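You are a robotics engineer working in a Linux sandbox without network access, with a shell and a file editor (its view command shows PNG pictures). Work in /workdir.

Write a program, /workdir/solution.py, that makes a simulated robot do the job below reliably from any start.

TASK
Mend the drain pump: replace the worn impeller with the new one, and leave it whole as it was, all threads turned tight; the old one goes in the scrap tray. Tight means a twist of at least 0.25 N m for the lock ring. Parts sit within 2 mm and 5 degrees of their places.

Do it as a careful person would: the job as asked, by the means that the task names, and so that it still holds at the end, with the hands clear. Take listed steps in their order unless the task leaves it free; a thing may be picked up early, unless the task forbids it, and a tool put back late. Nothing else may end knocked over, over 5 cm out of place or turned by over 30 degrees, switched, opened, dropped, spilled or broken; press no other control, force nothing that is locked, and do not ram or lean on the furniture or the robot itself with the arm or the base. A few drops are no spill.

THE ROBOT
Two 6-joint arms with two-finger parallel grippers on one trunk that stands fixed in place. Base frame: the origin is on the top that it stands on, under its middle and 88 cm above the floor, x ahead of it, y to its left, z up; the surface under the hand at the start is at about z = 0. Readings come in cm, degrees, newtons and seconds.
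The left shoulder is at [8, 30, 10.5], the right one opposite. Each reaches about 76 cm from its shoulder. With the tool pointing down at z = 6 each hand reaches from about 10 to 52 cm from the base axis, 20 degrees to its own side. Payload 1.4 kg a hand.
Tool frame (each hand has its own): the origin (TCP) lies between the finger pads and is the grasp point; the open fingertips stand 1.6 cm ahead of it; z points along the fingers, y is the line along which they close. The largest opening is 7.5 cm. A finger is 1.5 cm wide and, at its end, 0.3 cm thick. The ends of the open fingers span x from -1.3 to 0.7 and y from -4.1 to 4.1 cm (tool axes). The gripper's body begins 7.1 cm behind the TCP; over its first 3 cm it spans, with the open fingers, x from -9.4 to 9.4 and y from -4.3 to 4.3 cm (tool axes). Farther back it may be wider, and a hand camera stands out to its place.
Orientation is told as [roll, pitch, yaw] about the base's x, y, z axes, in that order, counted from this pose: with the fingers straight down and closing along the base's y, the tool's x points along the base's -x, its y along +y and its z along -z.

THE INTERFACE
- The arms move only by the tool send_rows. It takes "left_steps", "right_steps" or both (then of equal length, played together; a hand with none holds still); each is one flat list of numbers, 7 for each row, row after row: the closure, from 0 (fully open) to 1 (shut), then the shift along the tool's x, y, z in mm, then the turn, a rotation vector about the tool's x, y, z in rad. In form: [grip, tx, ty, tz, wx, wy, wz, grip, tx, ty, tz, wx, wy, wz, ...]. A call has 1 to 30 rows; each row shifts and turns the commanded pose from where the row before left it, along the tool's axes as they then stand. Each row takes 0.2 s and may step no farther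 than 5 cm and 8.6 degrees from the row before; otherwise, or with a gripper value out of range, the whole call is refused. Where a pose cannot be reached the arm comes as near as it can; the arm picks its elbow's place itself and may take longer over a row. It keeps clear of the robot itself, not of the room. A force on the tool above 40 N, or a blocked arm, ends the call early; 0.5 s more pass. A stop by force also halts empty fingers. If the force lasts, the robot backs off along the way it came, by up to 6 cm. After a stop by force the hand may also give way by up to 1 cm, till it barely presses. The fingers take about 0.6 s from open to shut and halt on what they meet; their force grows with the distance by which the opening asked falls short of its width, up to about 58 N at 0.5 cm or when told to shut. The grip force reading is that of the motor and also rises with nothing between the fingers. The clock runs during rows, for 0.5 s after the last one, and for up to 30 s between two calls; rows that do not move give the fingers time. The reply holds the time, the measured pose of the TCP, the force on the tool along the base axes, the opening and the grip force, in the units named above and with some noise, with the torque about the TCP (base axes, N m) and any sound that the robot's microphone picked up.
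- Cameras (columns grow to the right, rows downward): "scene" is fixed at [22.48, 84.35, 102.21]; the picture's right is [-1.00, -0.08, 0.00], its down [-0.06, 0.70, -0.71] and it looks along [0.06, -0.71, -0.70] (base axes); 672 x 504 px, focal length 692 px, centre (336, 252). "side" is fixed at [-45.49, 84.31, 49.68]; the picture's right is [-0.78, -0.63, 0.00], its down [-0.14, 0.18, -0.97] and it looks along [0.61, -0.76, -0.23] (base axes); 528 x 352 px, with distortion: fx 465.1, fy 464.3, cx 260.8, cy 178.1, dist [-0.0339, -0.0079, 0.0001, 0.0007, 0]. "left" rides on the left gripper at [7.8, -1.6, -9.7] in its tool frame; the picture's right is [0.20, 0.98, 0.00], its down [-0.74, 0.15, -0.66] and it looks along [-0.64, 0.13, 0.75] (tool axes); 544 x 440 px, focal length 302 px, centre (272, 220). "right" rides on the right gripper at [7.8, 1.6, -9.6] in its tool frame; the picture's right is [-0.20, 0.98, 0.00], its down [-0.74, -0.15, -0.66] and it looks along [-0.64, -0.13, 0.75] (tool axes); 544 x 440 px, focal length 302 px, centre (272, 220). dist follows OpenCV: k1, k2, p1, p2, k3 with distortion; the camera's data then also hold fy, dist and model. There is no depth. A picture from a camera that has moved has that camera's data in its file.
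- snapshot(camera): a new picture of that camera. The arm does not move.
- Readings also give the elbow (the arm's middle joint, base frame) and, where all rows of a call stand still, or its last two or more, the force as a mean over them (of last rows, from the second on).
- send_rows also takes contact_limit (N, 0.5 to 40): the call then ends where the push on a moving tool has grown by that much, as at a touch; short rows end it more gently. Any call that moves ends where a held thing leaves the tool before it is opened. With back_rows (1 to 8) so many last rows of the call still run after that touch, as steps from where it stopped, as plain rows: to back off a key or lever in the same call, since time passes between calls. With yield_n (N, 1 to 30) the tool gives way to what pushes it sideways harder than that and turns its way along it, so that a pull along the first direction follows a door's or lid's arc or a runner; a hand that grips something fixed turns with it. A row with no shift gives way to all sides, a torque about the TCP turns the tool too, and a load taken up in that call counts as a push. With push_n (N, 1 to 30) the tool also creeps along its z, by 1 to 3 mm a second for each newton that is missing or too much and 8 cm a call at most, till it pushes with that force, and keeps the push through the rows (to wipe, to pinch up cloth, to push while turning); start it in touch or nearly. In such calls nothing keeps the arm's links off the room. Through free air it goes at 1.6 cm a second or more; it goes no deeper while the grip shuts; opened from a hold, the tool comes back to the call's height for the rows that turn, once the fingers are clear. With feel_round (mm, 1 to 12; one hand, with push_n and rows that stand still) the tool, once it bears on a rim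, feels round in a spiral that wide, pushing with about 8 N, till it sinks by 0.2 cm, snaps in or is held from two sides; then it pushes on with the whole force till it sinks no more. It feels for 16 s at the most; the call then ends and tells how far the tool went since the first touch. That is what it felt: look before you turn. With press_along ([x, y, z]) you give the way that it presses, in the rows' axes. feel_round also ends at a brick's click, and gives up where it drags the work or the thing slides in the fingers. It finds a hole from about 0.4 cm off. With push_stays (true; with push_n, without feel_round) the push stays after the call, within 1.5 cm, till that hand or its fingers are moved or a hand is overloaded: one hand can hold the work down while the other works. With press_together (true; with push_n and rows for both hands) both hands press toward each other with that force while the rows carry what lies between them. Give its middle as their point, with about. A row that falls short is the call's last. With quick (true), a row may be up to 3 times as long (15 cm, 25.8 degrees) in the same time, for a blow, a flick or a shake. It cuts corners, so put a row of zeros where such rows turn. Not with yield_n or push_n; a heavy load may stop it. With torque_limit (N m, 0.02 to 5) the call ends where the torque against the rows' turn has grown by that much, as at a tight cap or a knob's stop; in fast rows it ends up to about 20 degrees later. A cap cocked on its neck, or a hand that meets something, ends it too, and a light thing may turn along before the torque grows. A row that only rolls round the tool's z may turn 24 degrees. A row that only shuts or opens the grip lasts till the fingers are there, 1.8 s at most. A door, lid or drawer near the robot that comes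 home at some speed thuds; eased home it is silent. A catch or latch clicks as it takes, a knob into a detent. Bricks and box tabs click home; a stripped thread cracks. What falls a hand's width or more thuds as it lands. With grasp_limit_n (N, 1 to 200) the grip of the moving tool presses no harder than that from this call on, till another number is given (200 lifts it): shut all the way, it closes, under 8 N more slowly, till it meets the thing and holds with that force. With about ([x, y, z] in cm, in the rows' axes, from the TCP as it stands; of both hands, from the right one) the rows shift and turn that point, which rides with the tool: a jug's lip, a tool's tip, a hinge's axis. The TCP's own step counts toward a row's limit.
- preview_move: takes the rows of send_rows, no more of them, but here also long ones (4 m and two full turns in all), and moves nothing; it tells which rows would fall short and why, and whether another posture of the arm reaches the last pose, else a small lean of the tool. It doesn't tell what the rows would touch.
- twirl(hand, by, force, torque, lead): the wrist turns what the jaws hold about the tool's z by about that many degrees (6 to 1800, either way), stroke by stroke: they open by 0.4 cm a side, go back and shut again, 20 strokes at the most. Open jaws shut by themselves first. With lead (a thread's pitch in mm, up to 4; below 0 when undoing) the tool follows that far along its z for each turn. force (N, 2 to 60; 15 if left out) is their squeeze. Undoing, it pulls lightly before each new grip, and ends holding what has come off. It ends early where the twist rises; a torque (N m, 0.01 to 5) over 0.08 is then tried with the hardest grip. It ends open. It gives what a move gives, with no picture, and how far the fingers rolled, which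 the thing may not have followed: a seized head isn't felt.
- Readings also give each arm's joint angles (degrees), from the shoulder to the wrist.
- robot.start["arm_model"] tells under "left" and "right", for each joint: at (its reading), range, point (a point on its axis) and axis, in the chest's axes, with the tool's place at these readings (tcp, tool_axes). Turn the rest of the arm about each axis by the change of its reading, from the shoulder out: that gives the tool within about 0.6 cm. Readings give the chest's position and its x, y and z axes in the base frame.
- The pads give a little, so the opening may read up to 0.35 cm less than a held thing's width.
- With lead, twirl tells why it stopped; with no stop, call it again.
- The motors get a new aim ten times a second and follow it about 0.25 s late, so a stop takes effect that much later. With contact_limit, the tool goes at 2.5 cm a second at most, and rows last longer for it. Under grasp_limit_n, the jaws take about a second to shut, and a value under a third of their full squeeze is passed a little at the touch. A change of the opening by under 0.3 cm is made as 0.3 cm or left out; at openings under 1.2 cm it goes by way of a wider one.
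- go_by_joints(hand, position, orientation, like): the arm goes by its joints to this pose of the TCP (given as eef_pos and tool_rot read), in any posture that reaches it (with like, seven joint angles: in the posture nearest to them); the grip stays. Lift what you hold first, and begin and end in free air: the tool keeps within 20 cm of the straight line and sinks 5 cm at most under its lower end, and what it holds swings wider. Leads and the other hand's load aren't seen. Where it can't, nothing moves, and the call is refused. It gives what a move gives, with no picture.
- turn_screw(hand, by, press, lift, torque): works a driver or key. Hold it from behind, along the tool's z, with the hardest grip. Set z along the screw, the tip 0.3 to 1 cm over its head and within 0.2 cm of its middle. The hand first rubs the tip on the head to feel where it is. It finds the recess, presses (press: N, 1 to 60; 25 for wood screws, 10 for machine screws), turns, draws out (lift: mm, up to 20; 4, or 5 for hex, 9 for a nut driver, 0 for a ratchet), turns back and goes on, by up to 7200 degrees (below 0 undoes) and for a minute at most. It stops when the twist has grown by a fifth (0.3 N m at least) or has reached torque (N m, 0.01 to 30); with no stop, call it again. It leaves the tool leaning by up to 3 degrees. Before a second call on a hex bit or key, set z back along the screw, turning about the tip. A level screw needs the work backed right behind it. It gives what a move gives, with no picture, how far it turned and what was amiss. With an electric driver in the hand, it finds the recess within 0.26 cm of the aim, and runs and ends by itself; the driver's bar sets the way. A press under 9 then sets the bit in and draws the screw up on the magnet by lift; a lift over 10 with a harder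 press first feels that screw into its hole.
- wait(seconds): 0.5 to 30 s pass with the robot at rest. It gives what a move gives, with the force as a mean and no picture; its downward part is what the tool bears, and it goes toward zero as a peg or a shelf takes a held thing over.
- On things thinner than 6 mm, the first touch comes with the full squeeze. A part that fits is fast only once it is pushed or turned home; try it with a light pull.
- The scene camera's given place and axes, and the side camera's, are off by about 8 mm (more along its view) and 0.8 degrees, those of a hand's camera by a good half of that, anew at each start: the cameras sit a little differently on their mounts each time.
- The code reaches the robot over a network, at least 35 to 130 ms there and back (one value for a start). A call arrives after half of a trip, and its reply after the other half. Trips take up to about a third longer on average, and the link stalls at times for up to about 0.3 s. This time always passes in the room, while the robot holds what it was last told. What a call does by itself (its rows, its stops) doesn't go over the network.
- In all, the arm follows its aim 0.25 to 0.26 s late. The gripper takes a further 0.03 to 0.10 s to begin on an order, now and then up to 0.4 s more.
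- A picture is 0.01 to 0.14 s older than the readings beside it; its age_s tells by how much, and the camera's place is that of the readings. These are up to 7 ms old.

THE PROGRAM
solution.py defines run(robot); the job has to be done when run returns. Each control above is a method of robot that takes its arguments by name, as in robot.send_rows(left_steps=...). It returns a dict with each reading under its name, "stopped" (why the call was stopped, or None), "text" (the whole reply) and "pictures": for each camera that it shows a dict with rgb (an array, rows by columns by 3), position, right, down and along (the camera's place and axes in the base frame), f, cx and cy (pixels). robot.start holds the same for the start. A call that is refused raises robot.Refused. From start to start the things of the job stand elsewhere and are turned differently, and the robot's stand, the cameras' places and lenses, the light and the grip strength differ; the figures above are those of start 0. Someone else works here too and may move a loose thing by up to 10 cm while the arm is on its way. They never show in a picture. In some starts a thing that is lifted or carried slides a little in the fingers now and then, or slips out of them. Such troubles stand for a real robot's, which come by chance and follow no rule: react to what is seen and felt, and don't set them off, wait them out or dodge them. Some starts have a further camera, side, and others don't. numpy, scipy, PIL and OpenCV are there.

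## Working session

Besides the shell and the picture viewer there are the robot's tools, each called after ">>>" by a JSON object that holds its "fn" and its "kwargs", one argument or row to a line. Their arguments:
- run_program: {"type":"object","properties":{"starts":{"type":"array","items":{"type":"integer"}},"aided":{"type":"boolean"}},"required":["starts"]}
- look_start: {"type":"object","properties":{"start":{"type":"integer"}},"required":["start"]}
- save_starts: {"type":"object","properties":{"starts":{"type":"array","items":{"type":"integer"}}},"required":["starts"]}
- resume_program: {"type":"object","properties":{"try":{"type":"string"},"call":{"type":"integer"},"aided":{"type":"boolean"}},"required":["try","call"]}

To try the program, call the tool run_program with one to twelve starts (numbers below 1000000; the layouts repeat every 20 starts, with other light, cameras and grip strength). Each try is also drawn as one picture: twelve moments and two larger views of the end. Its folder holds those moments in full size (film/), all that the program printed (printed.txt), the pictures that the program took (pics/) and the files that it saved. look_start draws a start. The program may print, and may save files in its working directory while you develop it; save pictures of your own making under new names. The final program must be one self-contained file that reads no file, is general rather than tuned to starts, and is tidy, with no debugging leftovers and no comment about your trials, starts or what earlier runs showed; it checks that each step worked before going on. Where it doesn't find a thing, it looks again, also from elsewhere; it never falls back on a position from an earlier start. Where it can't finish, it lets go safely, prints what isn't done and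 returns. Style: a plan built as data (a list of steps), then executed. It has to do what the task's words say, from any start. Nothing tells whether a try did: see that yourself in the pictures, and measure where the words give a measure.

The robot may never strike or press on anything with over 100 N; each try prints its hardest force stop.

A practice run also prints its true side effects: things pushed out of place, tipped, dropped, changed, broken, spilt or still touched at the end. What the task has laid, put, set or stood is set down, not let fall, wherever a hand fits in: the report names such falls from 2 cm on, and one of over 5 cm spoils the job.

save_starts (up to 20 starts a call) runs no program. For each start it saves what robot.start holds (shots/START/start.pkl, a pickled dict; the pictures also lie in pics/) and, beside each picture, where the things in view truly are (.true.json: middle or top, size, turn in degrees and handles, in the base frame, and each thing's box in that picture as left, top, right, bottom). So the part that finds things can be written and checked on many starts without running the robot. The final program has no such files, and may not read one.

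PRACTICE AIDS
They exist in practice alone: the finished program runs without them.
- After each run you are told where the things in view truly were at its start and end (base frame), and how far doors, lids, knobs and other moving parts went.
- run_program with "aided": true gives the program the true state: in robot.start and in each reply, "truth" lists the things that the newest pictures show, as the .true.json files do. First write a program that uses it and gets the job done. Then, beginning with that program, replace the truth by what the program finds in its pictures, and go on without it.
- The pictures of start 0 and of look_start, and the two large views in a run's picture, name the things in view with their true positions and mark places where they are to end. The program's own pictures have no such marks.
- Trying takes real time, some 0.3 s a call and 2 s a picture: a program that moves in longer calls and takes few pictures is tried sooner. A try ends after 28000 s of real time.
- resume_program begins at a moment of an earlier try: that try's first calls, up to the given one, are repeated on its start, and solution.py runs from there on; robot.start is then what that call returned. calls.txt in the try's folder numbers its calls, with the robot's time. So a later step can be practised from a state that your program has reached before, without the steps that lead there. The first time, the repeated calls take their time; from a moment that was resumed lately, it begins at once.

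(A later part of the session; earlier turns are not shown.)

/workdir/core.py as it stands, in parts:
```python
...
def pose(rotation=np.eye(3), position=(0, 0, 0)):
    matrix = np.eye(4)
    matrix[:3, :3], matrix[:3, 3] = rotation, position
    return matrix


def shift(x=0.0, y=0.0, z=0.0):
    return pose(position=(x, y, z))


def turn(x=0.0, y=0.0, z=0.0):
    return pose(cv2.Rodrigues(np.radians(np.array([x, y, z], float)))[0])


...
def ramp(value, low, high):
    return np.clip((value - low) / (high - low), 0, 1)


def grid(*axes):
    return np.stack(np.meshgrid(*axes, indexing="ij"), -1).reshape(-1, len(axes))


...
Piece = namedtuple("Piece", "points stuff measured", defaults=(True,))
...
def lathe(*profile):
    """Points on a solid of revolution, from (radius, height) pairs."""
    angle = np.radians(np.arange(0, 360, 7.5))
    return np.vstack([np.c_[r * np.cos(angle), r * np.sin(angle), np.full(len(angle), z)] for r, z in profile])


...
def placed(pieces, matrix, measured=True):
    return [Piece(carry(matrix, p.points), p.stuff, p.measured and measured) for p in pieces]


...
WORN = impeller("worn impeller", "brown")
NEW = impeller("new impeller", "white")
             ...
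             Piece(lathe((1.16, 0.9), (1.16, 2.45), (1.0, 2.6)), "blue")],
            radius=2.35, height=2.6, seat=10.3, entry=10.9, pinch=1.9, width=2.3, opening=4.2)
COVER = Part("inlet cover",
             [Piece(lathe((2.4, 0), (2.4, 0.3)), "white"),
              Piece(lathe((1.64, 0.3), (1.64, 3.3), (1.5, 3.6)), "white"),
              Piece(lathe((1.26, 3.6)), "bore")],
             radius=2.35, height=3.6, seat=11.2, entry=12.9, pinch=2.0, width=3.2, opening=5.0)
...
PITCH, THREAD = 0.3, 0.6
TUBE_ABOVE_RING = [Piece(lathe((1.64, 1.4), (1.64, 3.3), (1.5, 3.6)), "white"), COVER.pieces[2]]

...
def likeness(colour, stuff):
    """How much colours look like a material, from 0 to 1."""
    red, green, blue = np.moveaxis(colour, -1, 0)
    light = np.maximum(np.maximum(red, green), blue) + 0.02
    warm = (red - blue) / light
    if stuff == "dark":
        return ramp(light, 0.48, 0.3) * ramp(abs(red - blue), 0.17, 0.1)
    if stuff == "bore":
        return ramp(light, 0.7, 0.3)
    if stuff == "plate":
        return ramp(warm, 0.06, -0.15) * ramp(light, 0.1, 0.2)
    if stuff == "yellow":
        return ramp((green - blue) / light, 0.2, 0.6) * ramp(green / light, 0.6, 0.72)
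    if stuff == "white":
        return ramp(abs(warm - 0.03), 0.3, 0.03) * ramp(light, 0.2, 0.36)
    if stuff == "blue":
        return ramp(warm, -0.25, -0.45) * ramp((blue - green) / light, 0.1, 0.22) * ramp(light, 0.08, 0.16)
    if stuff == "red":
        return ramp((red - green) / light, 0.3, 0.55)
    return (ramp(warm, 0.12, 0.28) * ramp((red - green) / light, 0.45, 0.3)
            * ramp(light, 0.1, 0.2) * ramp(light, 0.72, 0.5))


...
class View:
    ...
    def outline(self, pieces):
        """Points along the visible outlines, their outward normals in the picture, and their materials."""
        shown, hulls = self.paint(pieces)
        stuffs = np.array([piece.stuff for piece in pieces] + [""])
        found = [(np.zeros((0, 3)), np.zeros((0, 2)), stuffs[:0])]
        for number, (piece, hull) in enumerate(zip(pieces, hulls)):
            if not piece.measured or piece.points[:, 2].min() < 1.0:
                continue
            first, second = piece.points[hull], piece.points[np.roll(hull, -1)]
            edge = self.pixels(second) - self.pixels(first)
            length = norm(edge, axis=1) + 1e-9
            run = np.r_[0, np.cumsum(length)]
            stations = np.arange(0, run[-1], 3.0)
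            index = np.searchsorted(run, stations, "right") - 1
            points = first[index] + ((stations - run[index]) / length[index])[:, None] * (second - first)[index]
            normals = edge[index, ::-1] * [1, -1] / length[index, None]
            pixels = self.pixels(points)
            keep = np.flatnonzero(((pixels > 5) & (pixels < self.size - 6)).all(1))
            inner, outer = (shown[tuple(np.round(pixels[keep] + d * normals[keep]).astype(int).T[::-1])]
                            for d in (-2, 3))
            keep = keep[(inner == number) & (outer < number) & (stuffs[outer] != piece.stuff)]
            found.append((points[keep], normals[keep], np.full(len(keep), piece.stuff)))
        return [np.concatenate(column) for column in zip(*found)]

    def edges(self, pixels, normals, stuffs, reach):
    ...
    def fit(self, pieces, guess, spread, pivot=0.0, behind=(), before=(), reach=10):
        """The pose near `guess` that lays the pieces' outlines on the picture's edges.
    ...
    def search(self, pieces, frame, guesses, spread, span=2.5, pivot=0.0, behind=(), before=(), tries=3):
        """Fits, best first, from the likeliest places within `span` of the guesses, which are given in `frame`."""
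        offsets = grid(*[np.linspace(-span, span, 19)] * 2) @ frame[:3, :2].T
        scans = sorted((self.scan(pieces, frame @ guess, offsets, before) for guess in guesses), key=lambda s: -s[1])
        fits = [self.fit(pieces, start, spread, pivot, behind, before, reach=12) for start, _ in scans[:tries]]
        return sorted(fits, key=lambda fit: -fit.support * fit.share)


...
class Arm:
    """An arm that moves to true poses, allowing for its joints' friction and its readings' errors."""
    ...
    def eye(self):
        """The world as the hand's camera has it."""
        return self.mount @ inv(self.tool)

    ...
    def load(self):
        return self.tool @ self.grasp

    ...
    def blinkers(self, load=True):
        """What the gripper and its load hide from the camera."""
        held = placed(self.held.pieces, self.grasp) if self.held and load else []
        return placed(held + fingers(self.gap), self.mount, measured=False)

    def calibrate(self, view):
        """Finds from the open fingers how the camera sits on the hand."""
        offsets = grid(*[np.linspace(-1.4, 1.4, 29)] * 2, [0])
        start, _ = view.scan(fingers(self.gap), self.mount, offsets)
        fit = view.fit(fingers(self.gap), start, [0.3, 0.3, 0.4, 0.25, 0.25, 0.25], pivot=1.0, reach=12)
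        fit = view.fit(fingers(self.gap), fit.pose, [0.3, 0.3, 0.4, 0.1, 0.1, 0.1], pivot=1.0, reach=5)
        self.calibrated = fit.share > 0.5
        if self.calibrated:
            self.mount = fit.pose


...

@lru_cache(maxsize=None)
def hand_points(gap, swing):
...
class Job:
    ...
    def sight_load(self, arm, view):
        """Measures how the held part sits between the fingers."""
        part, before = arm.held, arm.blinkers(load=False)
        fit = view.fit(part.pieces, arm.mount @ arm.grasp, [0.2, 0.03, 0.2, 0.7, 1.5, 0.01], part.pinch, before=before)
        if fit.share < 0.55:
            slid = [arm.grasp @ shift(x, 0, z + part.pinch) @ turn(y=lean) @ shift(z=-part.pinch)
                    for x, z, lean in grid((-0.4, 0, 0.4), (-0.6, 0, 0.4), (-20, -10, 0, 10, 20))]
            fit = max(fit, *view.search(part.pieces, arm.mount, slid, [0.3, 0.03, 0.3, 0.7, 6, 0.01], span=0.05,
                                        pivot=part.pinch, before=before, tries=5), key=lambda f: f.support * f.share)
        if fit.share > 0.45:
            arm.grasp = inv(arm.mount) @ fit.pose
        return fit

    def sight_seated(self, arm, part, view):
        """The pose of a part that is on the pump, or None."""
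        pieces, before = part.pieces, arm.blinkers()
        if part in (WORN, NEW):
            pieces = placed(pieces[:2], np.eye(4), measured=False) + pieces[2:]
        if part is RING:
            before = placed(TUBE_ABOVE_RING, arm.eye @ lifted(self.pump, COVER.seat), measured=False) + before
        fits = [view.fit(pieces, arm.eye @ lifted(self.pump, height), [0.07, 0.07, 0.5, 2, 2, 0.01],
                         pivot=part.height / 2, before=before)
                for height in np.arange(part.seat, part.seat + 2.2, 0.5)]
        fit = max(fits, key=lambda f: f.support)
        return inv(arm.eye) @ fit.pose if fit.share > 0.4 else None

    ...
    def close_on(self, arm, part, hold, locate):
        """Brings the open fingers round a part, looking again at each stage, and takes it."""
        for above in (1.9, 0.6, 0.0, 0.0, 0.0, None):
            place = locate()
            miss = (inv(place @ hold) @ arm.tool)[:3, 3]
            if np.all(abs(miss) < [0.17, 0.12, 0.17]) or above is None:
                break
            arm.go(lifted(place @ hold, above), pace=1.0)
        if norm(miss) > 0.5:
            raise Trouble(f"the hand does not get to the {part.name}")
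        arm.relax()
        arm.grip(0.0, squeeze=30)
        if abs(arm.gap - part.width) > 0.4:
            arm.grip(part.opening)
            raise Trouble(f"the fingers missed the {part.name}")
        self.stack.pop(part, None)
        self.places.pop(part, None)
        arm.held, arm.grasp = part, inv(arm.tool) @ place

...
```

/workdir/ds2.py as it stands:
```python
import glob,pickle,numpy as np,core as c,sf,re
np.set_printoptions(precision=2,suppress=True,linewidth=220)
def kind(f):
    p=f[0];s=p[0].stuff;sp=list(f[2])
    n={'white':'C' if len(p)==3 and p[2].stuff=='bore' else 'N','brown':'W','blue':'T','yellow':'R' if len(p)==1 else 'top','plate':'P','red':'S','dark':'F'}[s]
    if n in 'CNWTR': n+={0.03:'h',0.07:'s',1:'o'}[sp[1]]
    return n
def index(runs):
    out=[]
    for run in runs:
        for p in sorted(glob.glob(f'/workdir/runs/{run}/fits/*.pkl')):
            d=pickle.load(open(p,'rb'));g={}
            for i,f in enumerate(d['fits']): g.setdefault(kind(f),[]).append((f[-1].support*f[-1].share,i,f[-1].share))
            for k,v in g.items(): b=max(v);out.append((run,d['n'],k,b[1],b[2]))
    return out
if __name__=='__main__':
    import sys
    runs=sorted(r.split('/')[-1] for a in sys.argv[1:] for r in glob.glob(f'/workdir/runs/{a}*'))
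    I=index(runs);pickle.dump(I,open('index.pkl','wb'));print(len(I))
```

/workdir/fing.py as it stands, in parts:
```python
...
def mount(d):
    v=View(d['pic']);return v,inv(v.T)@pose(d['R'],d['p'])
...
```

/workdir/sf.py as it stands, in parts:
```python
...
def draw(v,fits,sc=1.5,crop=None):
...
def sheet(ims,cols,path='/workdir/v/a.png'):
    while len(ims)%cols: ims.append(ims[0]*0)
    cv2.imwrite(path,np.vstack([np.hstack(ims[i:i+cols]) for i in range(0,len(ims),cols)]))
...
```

```bash
cd /workdir && python3 - <<'E'
s=open('core.py').read()
def rep(a,b,n=1):
    global s
    assert s.count(a)==n,(a,s.count(a))
    s=s.replace(a,b)
rep("offsets = grid(*[np.linspace(-1.4, 1.4, 29)] * 2, [0])","offsets = grid(*[np.linspace(-1.6, 1.6, 33)] * 2, np.linspace(-2.1, 2.1, 15))")
rep("pinch=1.9, width=2.3","pinch=2.05, width=2.3")
rep("return ramp(warm, -0.25, -0.45) * ramp((blue - green) / light, 0.1, 0.22)","return ramp(warm, -0.12, -0.35) * ramp((blue - green) / light, 0.1, 0.22)")
rep("TUBE_ABOVE_RING = [","SHADED_MOUTH = [Piece(grid((0.1, 2.2), (-2, 2), (3.3, 3.6)), \"dark\", False)]  # of the cover, in the hand's shadow\nTUBE_ABOVE_RING = [")
rep('''        part, before = arm.held, arm.blinkers(load=False)
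''','''        part, before = arm.held, arm.blinkers(load=False)
        if part is COVER:
            before += placed(SHADED_MOUTH, arm.mount @ arm.grasp)
''')
rep("arm.held, arm.grasp = part, inv(arm.tool) @ place","arm.held, arm.grasp = part, centred(inv(arm.tool) @ place)")
rep('''@lru_cache(maxsize=None)''','''def centred(grasp):
    """A part's pose in the tool frame, once the closing fingers have drawn it to their middle and squared it up."""
    return shift(grasp[0, 3], 0, grasp[2, 3]) @ turn(y=math.degrees(math.atan2(grasp[0, 2], grasp[2, 2])))


@lru_cache(maxsize=None)''')
open('core.py','w').write(s)
E
cat > t16.py <<'E'
from ds2 import *
import time,types
I=pickle.load(open('index.pkl','rb'))
for run,n,k,i,sh in I:
    if k!='F' or (run=='030_start38' and n>11): continue
    v,d=sf.load(run,n)
    import json
    a=types.SimpleNamespace(gap=d['gap'],mount=None)
    nominal=c.inv(v.camera)@d['tool'] if 0 else None
    s=1 if d['side']=='right' else -1
    R=np.array([[-.2*s,.98,0],[-.74,-.15*s,-.66],[-.64,-.13*s,.75]]).T
    a.mount=c.inv(c.pose(c.Rotation.from_matrix(R).as_matrix(),[7.8,1.6*s,-9.6]))
    g=d['fits'][0][1];a.mount=c.pose(g[:3,:3],a.mount[:3,3]);a.mount[2,3]=g[2,3];m0=a.mount.copy()
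    fits=[];of=v.fit
    v.fit=lambda *x,**kw:(fits.append(of(*x,**kw)),fits[-1])[1]
    t=time.time();c.Arm.calibrate(a,v)
    print(run,n,d['side'],round(sh,2),'->',round(fits[-1].share,2),fits[-1].pose[:3,3]-m0[:3,3],fits[-1].pose[:3,3]-d['mount'][:3,3] if 0 else '',fits[-1].pose[:3,3]-d['fits'][1][-1].pose[:3,3],round(time.time()-t,1))
E
python3 t16.py
```

```text
029_start20 2 right 0.95 -> 0.95 [ 0.66 -0.35  0.97]  [0. 0. 0.] 0.4
029_start20 7 left 0.83 -> 0.83 [-0.03 -0.37 -0.05]  [ 0. -0. -0.] 0.2
029_start22 2 right 0.86 -> 0.86 [-0.21  0.62  0.2 ]  [-0.  0. -0.] 0.2
029_start22 7 left 0.87 -> 0.87 [-0.11 -0.21 -0.17]  [-0.  0. -0.] 0.2
029_start24 2 right 0.86 -> 0.85 [0.16 0.36 0.  ]  [-0.  0. -0.] 0.2
029_start24 7 left 0.9 -> 0.89 [-0.1   0.44 -0.43]  [ 0. -0. -0.] 0.2
029_start25 2 right 0.84 -> 0.84 [0.44 0.66 0.16]  [-0. -0.  0.] 0.2
029_start25 7 left 0.89 -> 0.89 [-0.08 -0.19  0.23]  [-0.  0.  0.] 0.2
029_start26 2 right 0.84 -> 0.84 [ 0.13  0.08 -0.43]  [-0. -0. -0.] 0.2
029_start26 7 left 0.86 -> 0.86 [ 0.21 -0.06  0.28]  [-0. -0.  0.] 0.2
029_start27 2 right 0.89 -> 0.89 [ 0.01 -0.02 -0.06]  [-0. -0. -0.] 0.2
029_start27 7 left 0.89 -> 0.88 [ 0.37 -0.05 -0.13]  [-0.  0. -0.] 0.2
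029_start28 2 right 0.88 -> 0.87 [-0.21  0.44 -0.12]  [-0.  0. -0.] 0.2
029_start28 7 left 0.92 -> 0.91 [-0.38  0.34 -0.46]  [ 0.  0. -0.] 0.2
029_start30 2 right 0.89 -> 0.88 [0.13 0.01 0.48]  [ 0. -0.  0.] 0.2
029_start30 7 left 0.79 -> 0.79 [-0.04 -0.5   0.01]  [ 0.  0. -0.] 0.2
029_start31 2 right 0.91 -> 0.9 [ 0.02  0.51 -0.16]  [-0. -0. -0.] 0.2
029_start31 7 left 0.89 -> 0.89 [-0.02 -0.18 -0.41]  [ 0. -0. -0.] 0.2
029_start32 2 right 0.84 -> 0.84 [-0.32 -0.15 -0.32]  [-0. -0. -0.] 0.2
029_start32 7 left 0.85 -> 0.85 [-0.05  0.07 -0.22]  [ 0. -0. -0.] 0.2
029_start34 2 right 0.88 -> 0.88 [-0.25  0.32  0.21]  [ 0. -0.  0.] 0.2
029_start34 7 left 0.83 -> 0.83 [-0.21  0.06 -0.42]  [ 0.  0. -0.] 0.2
029_start37 2 right 0.85 -> 0.85 [ 0.03  0.23 -0.19]  [-0. -0. -0.] 0.2
029_start37 7 left 0.87 -> 0.87 [-0.28  0.47 -0.76]  [ 0.  0. -0.] 0.2
030_start20 2 right 0.94 -> 0.94 [ 0.66 -0.35  0.97]  [ 0. -0.  0.] 0.2
030_start20 7 left 0.85 -> 0.85 [-0.03 -0.37 -0.05]  [ 0. -0. -0.] 0.2
030_start21 2 right 0.9 -> 0.89 [-0.07 -0.06  0.41]  [0. 0. 0.] 0.2
030_start21 7 left 0.91 -> 0.91 [-0.18 -0.28 -0.32]  [ 0.  0. -0.] 0.2
030_start23 2 right 0.85 -> 0.84 [-0.11  0.01 -0.63]  [-0.  0. -0.] 0.2
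030_start23 7 left 0.96 -> 0.96 [-0.03  0.08  0.  ]  [ 0.  0. -0.] 0.2
030_start31 2 right 0.91 -> 0.91 [ 0.02  0.5  -0.15]  [-0. -0. -0.] 0.2
030_start31 7 left 0.88 -> 0.88 [-0.02 -0.18 -0.41]  [ 0. -0.  0.] 0.2
030_start33 2 right 0.89 -> 0.89 [ 0.28 -0.21 -0.34]  [-0. -0. -0.] 0.2
030_start33 7 left 0.86 -> 0.86 [ 0.08 -0.    0.02]  [ 0. -0. -0.] 0.2
030_start35 2 right 0.78 -> 0.78 [-0.01  0.57 -0.39]  [-0. -0. -0.] 0.2
030_start35 7 left 0.91 -> 0.9 [-0.03  0.16 -0.62]  [ 0.  0. -0.] 0.2
030_start36 2 right 0.78 -> 0.78 [ 0.43  0.57 -0.36]  [-0.  0. -0.] 0.2
030_start36 7 left 0.78 -> 0.77 [ 0.59 -0.15 -0.25]  [ 0.  0. -0.] 0.2
030_start38 2 right 0.82 -> 0.82 [ 0.18 -0.05  0.86]  [ 0. -0.  0.] 0.2
030_start38 7 left 0.44 -> 0.77 [ 0.19  0.28 -1.78]  [-0.55  0.15 -1.8 ] 0.2
030_start38 9 left 0.29 -> 0.78 [ 0.19  0.28 -1.77]  [ 0.5   0.31 -1.75] 0.2
030_start38 11 left 0.46 -> 0.85 [ 0.19  0.29 -1.78]  [ 0.54  0.34 -1.86] 0.2
030_start39 2 right 0.86 -> 0.86 [0.   0.09 0.45]  [ 0.  0. -0.] 0.2
030_start39 7 left 0.86 -> 0.85 [ 0.25  0.16 -0.17]  [ 0. -0. -0.] 0.2
030_start46 2 right 0.9 -> 0.9 [ 0.26 -0.35  1.15]  [ 0. -0.  0.] 0.2
030_start46 7 left 0.82 -> 0.82 [ 0.13  0.22 -0.19]  [ 0.  0. -0.] 0.2
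030_start48 2 right 0.75 -> 0.75 [ 0.33 -0.08  0.28]  [ 0. -0.  0.] 0.2
030_start48 7 left 0.85 -> 0.85 [-0.17  0.03 -0.76]  [0. 0. 0.] 0.2
```

```bash
cd /workdir && sed -i 's/np.linspace(-2.1, 2.1, 15))/np.linspace(-2.7, 2.7, 19))/' core.py && cat > t17.py <<'E'
from ds2 import *
import sys
I=pickle.load(open('index.pkl','rb'))
for kind_ in sys.argv[1:]:
    R=[]
    for run,n,k,i,sh in I:
        if k!=kind_ or sh<0.4: continue
        v,d=sf.load(run,n);pieces,guess,spread,pivot,behind,before,reach,f=d['fits'][i]
        g=v.fit(pieces,guess,spread,pivot,behind,before,reach)
        R.append((f.share,g.share,c.norm(g.pose[:3,3]-f.pose[:3,3]),run,n))
    a=np.array([r[:3] for r in R]);print(kind_,len(R),'old',np.percentile(a[:,0],[0,5,50]),'new',np.percentile(a[:,1],[0,5,50]),'move',np.percentile(a[:,2],[50,95,100]))
    print('   worst',[(r[3][-2:],r[4],round(r[0],2),round(r[1],2)) for r in sorted(R,key=lambda r:r[1])[:8]])
E
python3 t17.py To Th Ts Ro Rh Rs Co No Nh Ns Cs
```

```text
To 135 old [0.46 0.68 0.85] new [0.68 0.76 0.87] move [0.   0.13 0.29]
   worst [('36', 202, 0.46, 0.68), ('36', 206, 0.5, 0.69), ('36', 210, 0.5, 0.7), ('35', 204, 0.71, 0.72), ('31', 202, 0.52, 0.74), ('31', 210, 0.69, 0.76), ('25', 199, 0.74, 0.76), ('31', 204, 0.67, 0.76)]
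Th 155 old [0.45 0.63 0.82] new [0.46 0.67 0.82] move [0.   0.05 0.19]
   worst [('36', 227, 0.45, 0.46), ('34', 220, 0.55, 0.57), ('24', 205, 0.6, 0.6), ('34', 218, 0.6, 0.6), ('24', 207, 0.64, 0.63), ('30', 225, 0.61, 0.63), ('39', 212, 0.65, 0.65), ('34', 222, 0.6, 0.66)]
Ts 20 old [0.52 0.59 0.87] new [0.02 0.68 0.91] move [0.02 0.15 1.57]
   worst [('31', 222, 0.75, 0.02), ('24', 219, 0.52, 0.72), ('32', 232, 0.6, 0.75), ('20', 228, 0.67, 0.77), ('31', 231, 0.73, 0.82), ('30', 239, 0.68, 0.82), ('39', 224, 0.87, 0.85), ('34', 238, 0.86, 0.88)]
Ro 120 old [0.51 0.81 0.9 ] new [0.51 0.81 0.9 ] move [0. 0. 0.]
   worst [('36', 110, 0.51, 0.51), ('31', 111, 0.73, 0.73), ('30', 113, 0.74, 0.74), ('23', 114, 0.75, 0.75), ('28', 269, 0.79, 0.79), ('32', 112, 0.8, 0.8), ('36', 96, 0.81, 0.81), ('24', 130, 0.82, 0.82)]
Rh 147 old [0.59 0.68 0.82] new [0.59 0.68 0.82] move [0. 0. 0.]
   worst [('21', 317, 0.59, 0.59), ('31', 86, 0.61, 0.61), ('30', 88, 0.61, 0.61), ('36', 86, 0.62, 0.62), ('32', 284, 0.64, 0.64), ('32', 286, 0.67, 0.67), ('27', 86, 0.68, 0.68), ('33', 90, 0.68, 0.68)]
Rs 348 old [0.72 0.78 0.84] new [0.72 0.78 0.84] move [0. 0. 0.]
   worst [('46', 337, 0.72, 0.72), ('46', 305, 0.73, 0.73), ('36', 50, 0.73, 0.73), ('36', 26, 0.74, 0.74), ('36', 34, 0.74, 0.74), ('46', 321, 0.74, 0.74), ('32', 18, 0.75, 0.75), ('46', 353, 0.75, 0.75)]
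Co 116 old [0.41 0.58 0.85] new [0.41 0.58 0.85] move [0. 0. 0.]
   worst [('21', 188, 0.41, 0.41), ('20', 134, 0.44, 0.44), ('20', 134, 0.45, 0.45), ('32', 137, 0.46, 0.46), ('46', 130, 0.47, 0.47), ('36', 131, 0.54, 0.54), ('46', 239, 0.59, 0.59), ('37', 237, 0.59, 0.59)]
No 139 old [0.55 0.61 0.76] new [0.55 0.61 0.76] move [0. 0. 0.]
   worst [('26', 170, 0.55, 0.55), ('46', 109, 0.57, 0.57), ('26', 110, 0.58, 0.58), ('23', 167, 0.58, 0.58), ('30', 180, 0.58, 0.58), ('36', 169, 0.59, 0.59), ('30', 174, 0.6, 0.6), ('30', 178, 0.61, 0.61)]
Nh 109 old [0.46 0.69 0.81] new [0.46 0.69 0.81] move [0. 0. 0.]
   worst [('21', 188, 0.46, 0.46), ('21', 186, 0.48, 0.48), ('46', 184, 0.66, 0.66), ('46', 186, 0.66, 0.66), ('23', 188, 0.68, 0.68), ('22', 184, 0.68, 0.68), ('21', 192, 0.69, 0.69), ('46', 178, 0.69, 0.69)]
Ns 21 old [0.46 0.48 0.63] new [0.46 0.48 0.63] move [0. 0. 0.]
   worst [('26', 193, 0.46, 0.46), ('21', 235, 0.48, 0.48), ('27', 199, 0.52, 0.52), ('32', 202, 0.52, 0.52), ('37', 193, 0.55, 0.55), ('22', 201, 0.55, 0.55), ('30', 209, 0.58, 0.58), ('33', 200, 0.59, 0.59)]
Cs 20 old [0.79 0.85 0.95] new [0.79 0.85 0.95] move [0. 0. 0.]
   worst [('24', 244, 0.79, 0.79), ('21', 304, 0.85, 0.85), ('27', 281, 0.87, 0.87), ('25', 249, 0.88, 0.88), ('37', 258, 0.88, 0.88), ('39', 250, 0.89, 0.89), ('26', 244, 0.89, 0.89), ('30', 266, 0.9, 0.9)]
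```

```bash
cd /workdir && cat > t18.py <<'E'
from ds2 import *
from core import Piece,lathe
I=pickle.load(open('index.pkl','rb'));ims=[]
for run,n,k,i,sh in I:
    if k!='Ns': continue
    v,d=sf.load(run,n);F=[f for f in d['fits'] if kind(f)=='Ns'];o=[]
    for z0 in (2.4,2.8,3.1):
        m=[Piece(lathe((1.7,0),(1.7,.25)),'white',False),Piece(lathe((.6,.25),(.6,z0)),'white',False),Piece(lathe((.6,z0),(.6,3.35),(.48,3.5)),'white')]
        fs=[v.fit(m,*f[1:7]) for f in F];g=max(fs,key=lambda g:g.support)
        o.append(f"{g.share:.2f}/{g.support:.0f} z{(c.inv(F[0][1])@g.pose)[2,3]:+.2f}")
    print(run,n,*o)
    if sh<0.56: ims.append(sf.draw(v,[d['fits'][i]],3,(200,0,340,140)))
sf.sheet(ims,3)
E
python3 t18.py
```

```text
029_start22 201 0.55/11 z+0.17 0.55/11 z+0.17 0.61/11 z+0.17
029_start24 191 0.83/19 z+0.12 0.90/18 z+0.10 0.89/16 z+0.10
029_start25 190 0.75/15 z+0.12 0.70/14 z+0.12 0.59/10 z+0.12
029_start26 193 0.46/11 z+0.13 0.50/10 z+0.12 0.65/11 z+0.12
029_start27 199 0.52/11 z+0.16 0.58/11 z+0.16 0.67/12 z+0.16
029_start28 202 0.79/15 z+0.12 0.88/15 z+0.14 0.78/14 z+0.17
029_start30 209 0.58/11 z+0.15 0.58/11 z+0.15 0.65/11 z+0.15
029_start31 197 0.63/12 z+0.15 0.63/12 z+0.15 0.71/12 z+0.15
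029_start32 202 0.52/11 z+0.19 0.55/11 z+0.19 0.61/11 z+0.19
029_start34 204 0.77/15 z+0.18 0.78/14 z+0.16 0.72/14 z+0.14
029_start37 193 0.55/12 z+0.15 0.60/12 z+0.19 0.61/11 z+0.15
030_start20 198 0.74/17 z+0.10 0.57/12 z+0.12 0.65/11 z+0.11
030_start21 235 0.48/11 z+0.16 0.50/10 z+0.15 0.58/11 z+0.15
030_start23 211 0.63/14 z+0.19 0.52/11 z+0.18 0.65/11 z+0.18
030_start31 196 0.72/13 z+0.16 0.71/12 z+0.21 0.61/11 z+0.16
030_start33 200 0.59/13 z+0.14 0.55/11 z+0.14 0.61/11 z+0.14
030_start35 195 0.67/14 z+0.18 0.60/12 z+0.16 0.65/11 z+0.16
030_start36 199 0.73/16 z+0.12 0.71/15 z+0.12 0.76/13 z+0.12
030_start39 189 0.62/13 z+0.20 0.63/12 z+0.20 0.61/11 z+0.20
030_start46 197 0.62/15 z+0.09 0.65/13 z+0.10 0.65/11 z+0.09
030_start48 197 0.79/15 z+0.17 0.79/15 z+0.12 0.78/14 z+0.13
```

View /workdir/v/a.png

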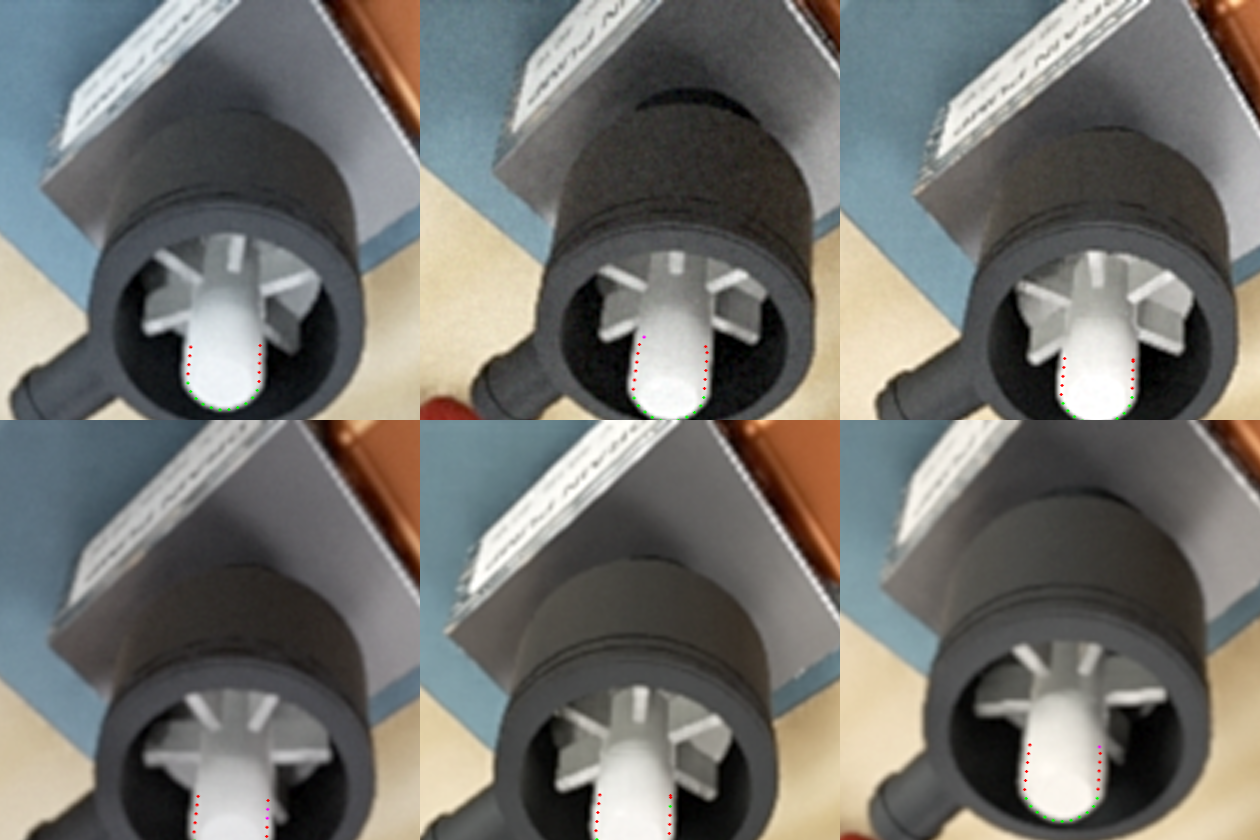

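```bash
cd /workdir && python3 - <<'E'
s=open('core.py').read()
def rep(a,b,n=1):
    global s
    assert s.count(a)==n,(a,s.count(a))
    s=s.replace(a,b)
rep('''        if part in (WORN, NEW):
            pieces = placed(pieces[:2], np.eye(4), measured=False) + pieces[2:]
''','''        if part in (WORN, NEW):  # only the stem shows well, and it looks larger against the dark housing
            pieces = placed(pieces[:2], np.eye(4), measured=False) + placed(pieces[2:], np.diag([1.11, 1.11, 1.025, 1]))
''')
open('core.py','w').write(s)
s=open('t18.py').read()
s=s.replace("for z0 in (2.4,2.8,3.1):","for z0 in (2.4,):").replace("        fs=[","        m=m[:2]+c.placed(m[2:],np.diag([1.11,1.11,1.025,1]))\n        fs=[").replace("print(run,n,*o)","print(*o,end=' | ')")
open('t18.py','w').write(s)
E
python3 t18.py; echo; python3 sf.py 030_start36 110 131 030_start46 239 030_start20 134 029_start26 170 030_start46 109 --sc 0.9 --cols 3
```

```text
1.00/23 z+0.01 | 0.96/22 z-0.08 | 0.95/21 z-0.04 | 0.92/24 z-0.02 | 0.95/21 z-0.00 | 0.90/19 z-0.06 | 0.95/20 z+0.01 | 0.95/20 z-0.02 | 0.87/20 z+0.03 | 1.00/21 z-0.04 | 0.96/22 z+0.00 | 1.00/25 z-0.05 | 0.88/23 z-0.00 | 0.92/22 z+0.03 | 1.00/19 z-0.01 | 1.00/25 z-0.01 | 0.92/21 z+0.01 | 0.96/23 z-0.05 | 1.00/21 z+0.04 | 0.96/26 z-0.05 | 0.95/19 z-0.06 | 
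110 [('white', 105, 0.79), ('yellow', 53, 0.51), ('red', 81, 0.84)]
131 [('blue', 74, 0.86), ('white', 22, 0.54), ('yellow', 0, 0.0), ('red', 18, 0.15)]
239 [('white', 94, 0.59)]
134 [('blue', 77, 0.99), ('white', 65, 0.45), ('yellow', 85, 0.92), ('red', 91, 0.91)]
170 [('white', 50, 0.55)]
109 [('white', 69, 0.57), ('yellow', 0, 0.0), ('red', 19, 0.11)]
```

View /workdir/v/a.png

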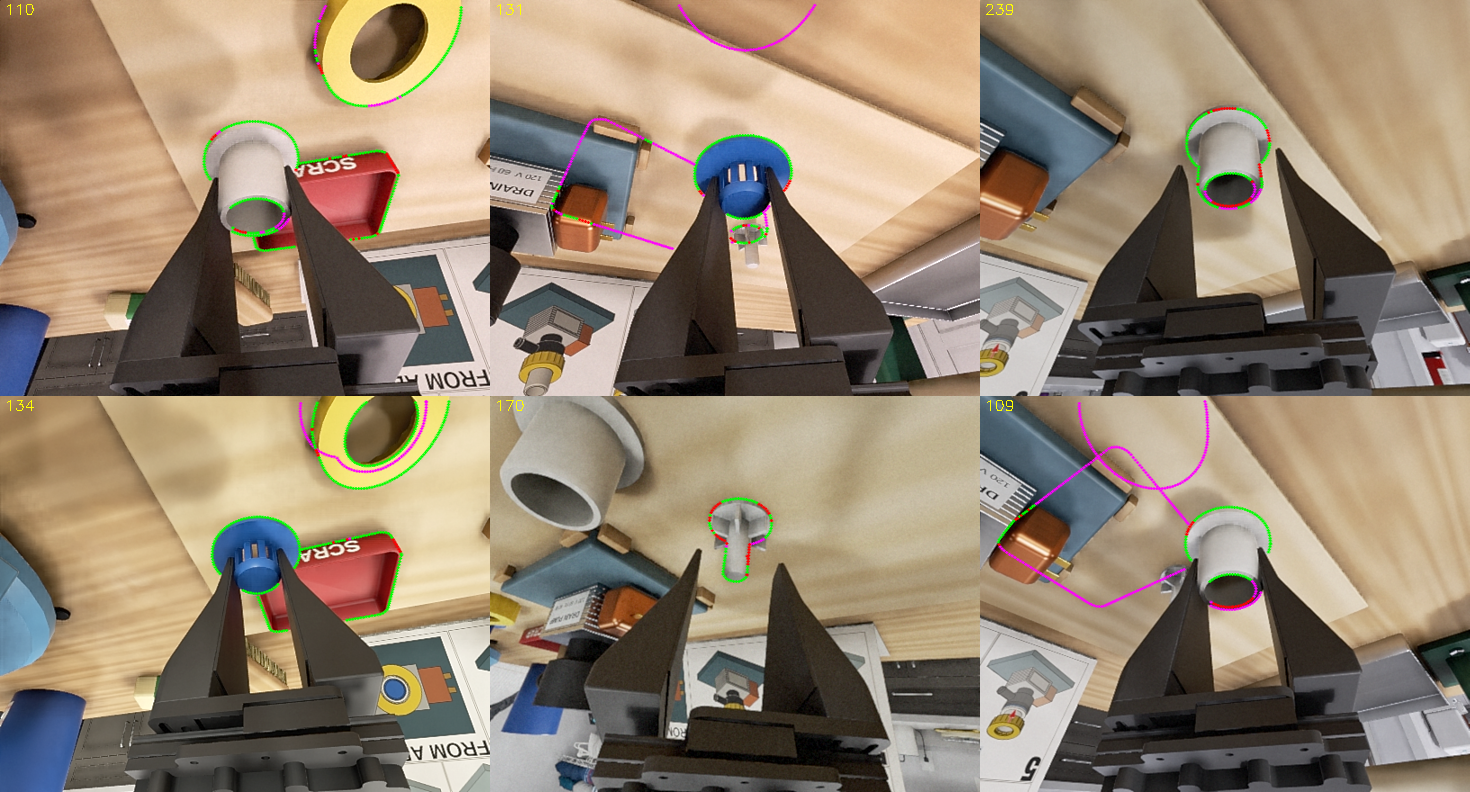

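```bash
cd /workdir && python3 - <<'E'
s=open('core.py').read()
def rep(a,b,n=1):
    global s
    assert s.count(a)==n,(a,s.count(a))
    s=s.replace(a,b)
rep('''            keep = keep[(inner == number) & (outer < number) & (stuffs[outer] != piece.stuff)]
''','''            keep = keep[(inner == number) & (outer < number) & (stuffs[outer] != piece.stuff)]
            if piece.stuff == "bore":  # its far edge is lost in the hand's shadow
                keep = keep[normals[keep, 1] < 0]
''')
open('core.py','w').write(s)
E
python3 t17.py Co Cs Ch; cat > t19.py <<'E'
from ds2 import *
I=pickle.load(open('index.pkl','rb'));R=[]
for run,n,k,i,sh in I:
    if k!='Ch': continue
    v,d=sf.load(run,n);pieces,guess,spread,pivot,behind,before,reach,f=d['fits'][i];m=d['mount']
    g=m@c.centred(c.inv(m)@f.pose);o=[]
    for b in (before,before+c.placed(c.SHADED_MOUTH,g)):
        x=v.fit(pieces,g,[.4,.03,.4,.7,2,.01],pivot,behind,b);x=v.fit(pieces,x.pose,spread,pivot,behind,b);q=c.inv(m)@x.pose
        o+=[x.share,*q[:3,3],np.degrees(np.arcsin(q[0,2]))]
    R.append(o)
R=np.array(R);print(np.percentile(R,[0,5,50,95,100],axis=0));print(abs(R[:,:5]-R[:,5:]).mean(0))
E
python3 t19.py
```

```text
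Co 116 old [0.41 0.58 0.85] new [0.15 0.6  0.85] move [0.02 0.42 1.93]
   worst [('20', 134, 0.44, 0.15), ('46', 130, 0.47, 0.15), ('20', 134, 0.45, 0.18), ('32', 137, 0.46, 0.38), ('21', 188, 0.41, 0.42), ('36', 131, 0.54, 0.46), ('33', 238, 0.61, 0.64), ('33', 236, 0.61, 0.67)]
Cs 20 old [0.79 0.85 0.95] new [0.81 0.88 0.94] move [0.01 0.02 0.02]
   worst [('24', 244, 0.79, 0.81), ('27', 281, 0.87, 0.88), ('25', 249, 0.88, 0.89), ('39', 250, 0.89, 0.91), ('37', 258, 0.88, 0.92), ('26', 244, 0.89, 0.93), ('30', 266, 0.9, 0.93), ('32', 269, 0.95, 0.93)]
Ch 163 old [0.46 0.56 0.6 ] new [0.48 0.56 0.7 ] move [0.06 0.3  0.42]
   worst [('23', 114, 0.59, 0.48), ('32', 249, 0.56, 0.51), ('37', 244, 0.55, 0.51), ('46', 248, 0.46, 0.52), ('32', 251, 0.58, 0.55), ('34', 253, 0.59, 0.55), ('32', 110, 0.56, 0.56), ('37', 248, 0.59, 0.56)]
[[  0.48   0.09  -0.05   2.44 -16.73   0.59   0.08  -0.05   2.42 -16.84]
 [  0.65   0.21  -0.03   2.52 -12.05   0.81   0.21  -0.03   2.53 -12.07]
 [  0.73   0.38  -0.02   2.89 -10.58   0.9    0.37  -0.02   2.89 -10.61]
 [  0.83   0.74   0.02   3.46  -8.19   0.96   0.74   0.02   3.46  -8.31]
 [  0.94   0.75   0.04   3.65  -5.91   1.     0.76   0.04   3.66  -5.97]]
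[0.16 0.   0.   0.01 0.1 ]
```

```bash
cd /workdir && cat > past.py <<'E'
import re,glob,sys,numpy as np
for f in sorted(sum([glob.glob(f'runs/{r}*/log.txt') for r in sys.argv[1:]],[])):
    step=0;seq=[];T=[]
    for l in open(f):
        if l.startswith('=='): step=int(l.split()[1])
        m=re.search(r'R\[([^]]*)\]y(-?\d+)t(\d+)',l)
        if m and step>=12:
            z=float(m.group(1).split(',')[2]);seq.append((step,z,int(m.group(2)),int(m.group(3))))
        if step==13 and 'wind_tight/go' in l: T.append(float(re.search(r' T\[[^]]*, (\S+)\]',l).group(1)))
    a=[s for s in seq if s[0]==12 and 11.4<s[1]<11.9]
    if not a or seq[-1][0]<13: continue
    print(f[5:-8],[(s[1],s[2]) for s in a],'final',seq[-1][2],'past',(a[0][2]-seq[-1][2]+180)%360-180,(a[-1][2]-seq[-1][2]+180)%360-180,T[-6:])
E
python3 past.py 029 030
```

```text
029_start22 [(11.6, -55)] final -65 past 10 10 [0.84, 0.75, 0.56, 0.57, 0.8, 0.98]
029_start24 [(11.8, -37), (11.6, -43)] final -58 past 21 15 [0.39, 0.57, 0.8, 0.84, 0.99]
029_start25 [(11.7, -38), (11.6, -38)] final -49 past 11 11 [0.11, 0.09, 0.11, 0.66, 0.78, 1.0]
029_start26 [(11.8, -44), (11.6, -33)] final -46 past 2 13 [0.52, 0.66, 0.87]
029_start27 [(11.6, -54)] final -64 past 10 10 [0.73, 0.9]
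029_start28 [(11.6, -51)] final -61 past 10 10 [0.7, 0.83, 0.95]
029_start30 [(11.8, -44), (11.6, -55)] final -69 past 25 14 [0.61, 0.72, 0.72, 0.63, 0.78, 1.03]
029_start32 [(11.8, -56), (11.6, -57)] final -96 past 40 39 [0.5, 0.56, 0.63, 0.75, 0.81, 0.87]
029_start34 [(11.6, -48)] final -58 past 10 10 [0.53, 0.63, 0.78, 0.91]
029_start37 [(11.6, -52)] final -62 past 10 10 [0.53, 0.72, 0.74, 0.91]
030_start20 [(11.6, -47)] final -86 past 39 39 [0.5, 0.51, 0.63, 0.72, 0.79, 0.88]
030_start21 [(11.6, -45)] final -55 past 10 10 [0.58, 0.68, 0.83, 1.03]
030_start23 [(11.6, -48)] final -57 past 9 9 [0.11, 0.09, 0.47, 0.53, 0.65, 0.86]
030_start31 [(11.6, -45)] final -55 past 10 10 [0.81, 0.89]
030_start33 [(11.8, -54), (11.6, -27)] final -41 past -13 14 [0.57, 0.45, 0.69, 0.82, 0.95]
030_start35 [(11.6, -55)] final -66 past 11 11 [0.83, 0.78, 0.82, 0.61, 0.81, 1.06]
030_start39 [(11.6, 5)] final -5 past 10 10 [0.76, 0.86]
030_start46 [(11.6, -39)] final -50 past 11 11 [0.74, 0.85, 1.0]
030_start48 [(11.8, -47), (11.8, -47), (11.6, -29)] final -72 past 25 43 [0.49, 0.62, 0.69, 0.76, 0.82, 0.92]
```

```bash
cd /workdir && ls -t *.py | head -20; for r in 024_start3 025_start3 027_start1 028_start1; do echo "=== $r"; grep -c . runs/$r/log.txt; cat runs/$r/printed.txt | head -5 | cut -c1-200; done; cat s[0-9]*.py 2>/dev/null | head -80
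```

```text
past.py
t19.py
core.py
t18.py
t17.py
t16.py
t14.py
t15.py
ds2.py
shares.py
dev.py
t13.py
core_v3.py
t12.py
slides.py
moves.py
t11.py
core_v2.py
t10.py
x3.py
=== 024_start3
272
done 313 506s
=== 025_start3
45
done 332 132s
=== 027_start1
73
done 390 259s
=== 028_start1
115
done 74 302s
import numpy as np
arm=job.right
r=px.r.start
arm.opening=0.0;arm.squeeze=35;arm.command=arm.take(r);job.stack[c.RING]=10.03
job.swing(145,92,touching=True)
h=92
for k in range(22):
    d=4 if k<5 else 2
    q=arm.angles.copy()
    arm.follow([arm.angles_for(job.ring_pose(h-d),q)],touching=True,rest=2);h-=d
    lag=arm.links.solve(arm.command,arm.angles)-arm.angles
    log('   h',h,'j7',arm.angles[5].round(1),'lag',lag)
    if 'crack' in arm.text: break
```

```bash
cd /workdir && ls && wc -l core.py dev.py && cat devcfg.json && cat solution.py
```

```text
__pycache__
ba.py
ck.py
core.py
core_v1.py
core_v2.py
core_v3.py
dev.py
devcfg.json
ds.py
ds2.py
e1.py
e2.py
e3.py
e4.py
e5.py
e6.py
e7.py
e8.py
fing.pkl
fing.py
index.pkl
jerr.py
kin.py
lg.sh
lib0.py
mk.sh
mont.py
mot.py
moves.py
ov.py
past.py
pics
pump.pkl
pump.py
runs
s1.py
sf.py
shares.py
shots
slides.py
solution.py
start0
summ.py
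t1.py
t10.py
t11.py
t12.py
t13.py
t14.py
t15.py
t16.py
t17.py
t18.py
t19.py
t2.py
t3.py
t4.py
t5.py
t6.py
t7.py
t8.py
t9.py
v
vis.py
x1.py
x2.py
x3.py
 1138 core.py
   84 dev.py
 1222 total
{}
import sys;sys.path.insert(0,'/workdir')
for m in('dev','core'): sys.modules.pop(m,None)
from dev import run
```

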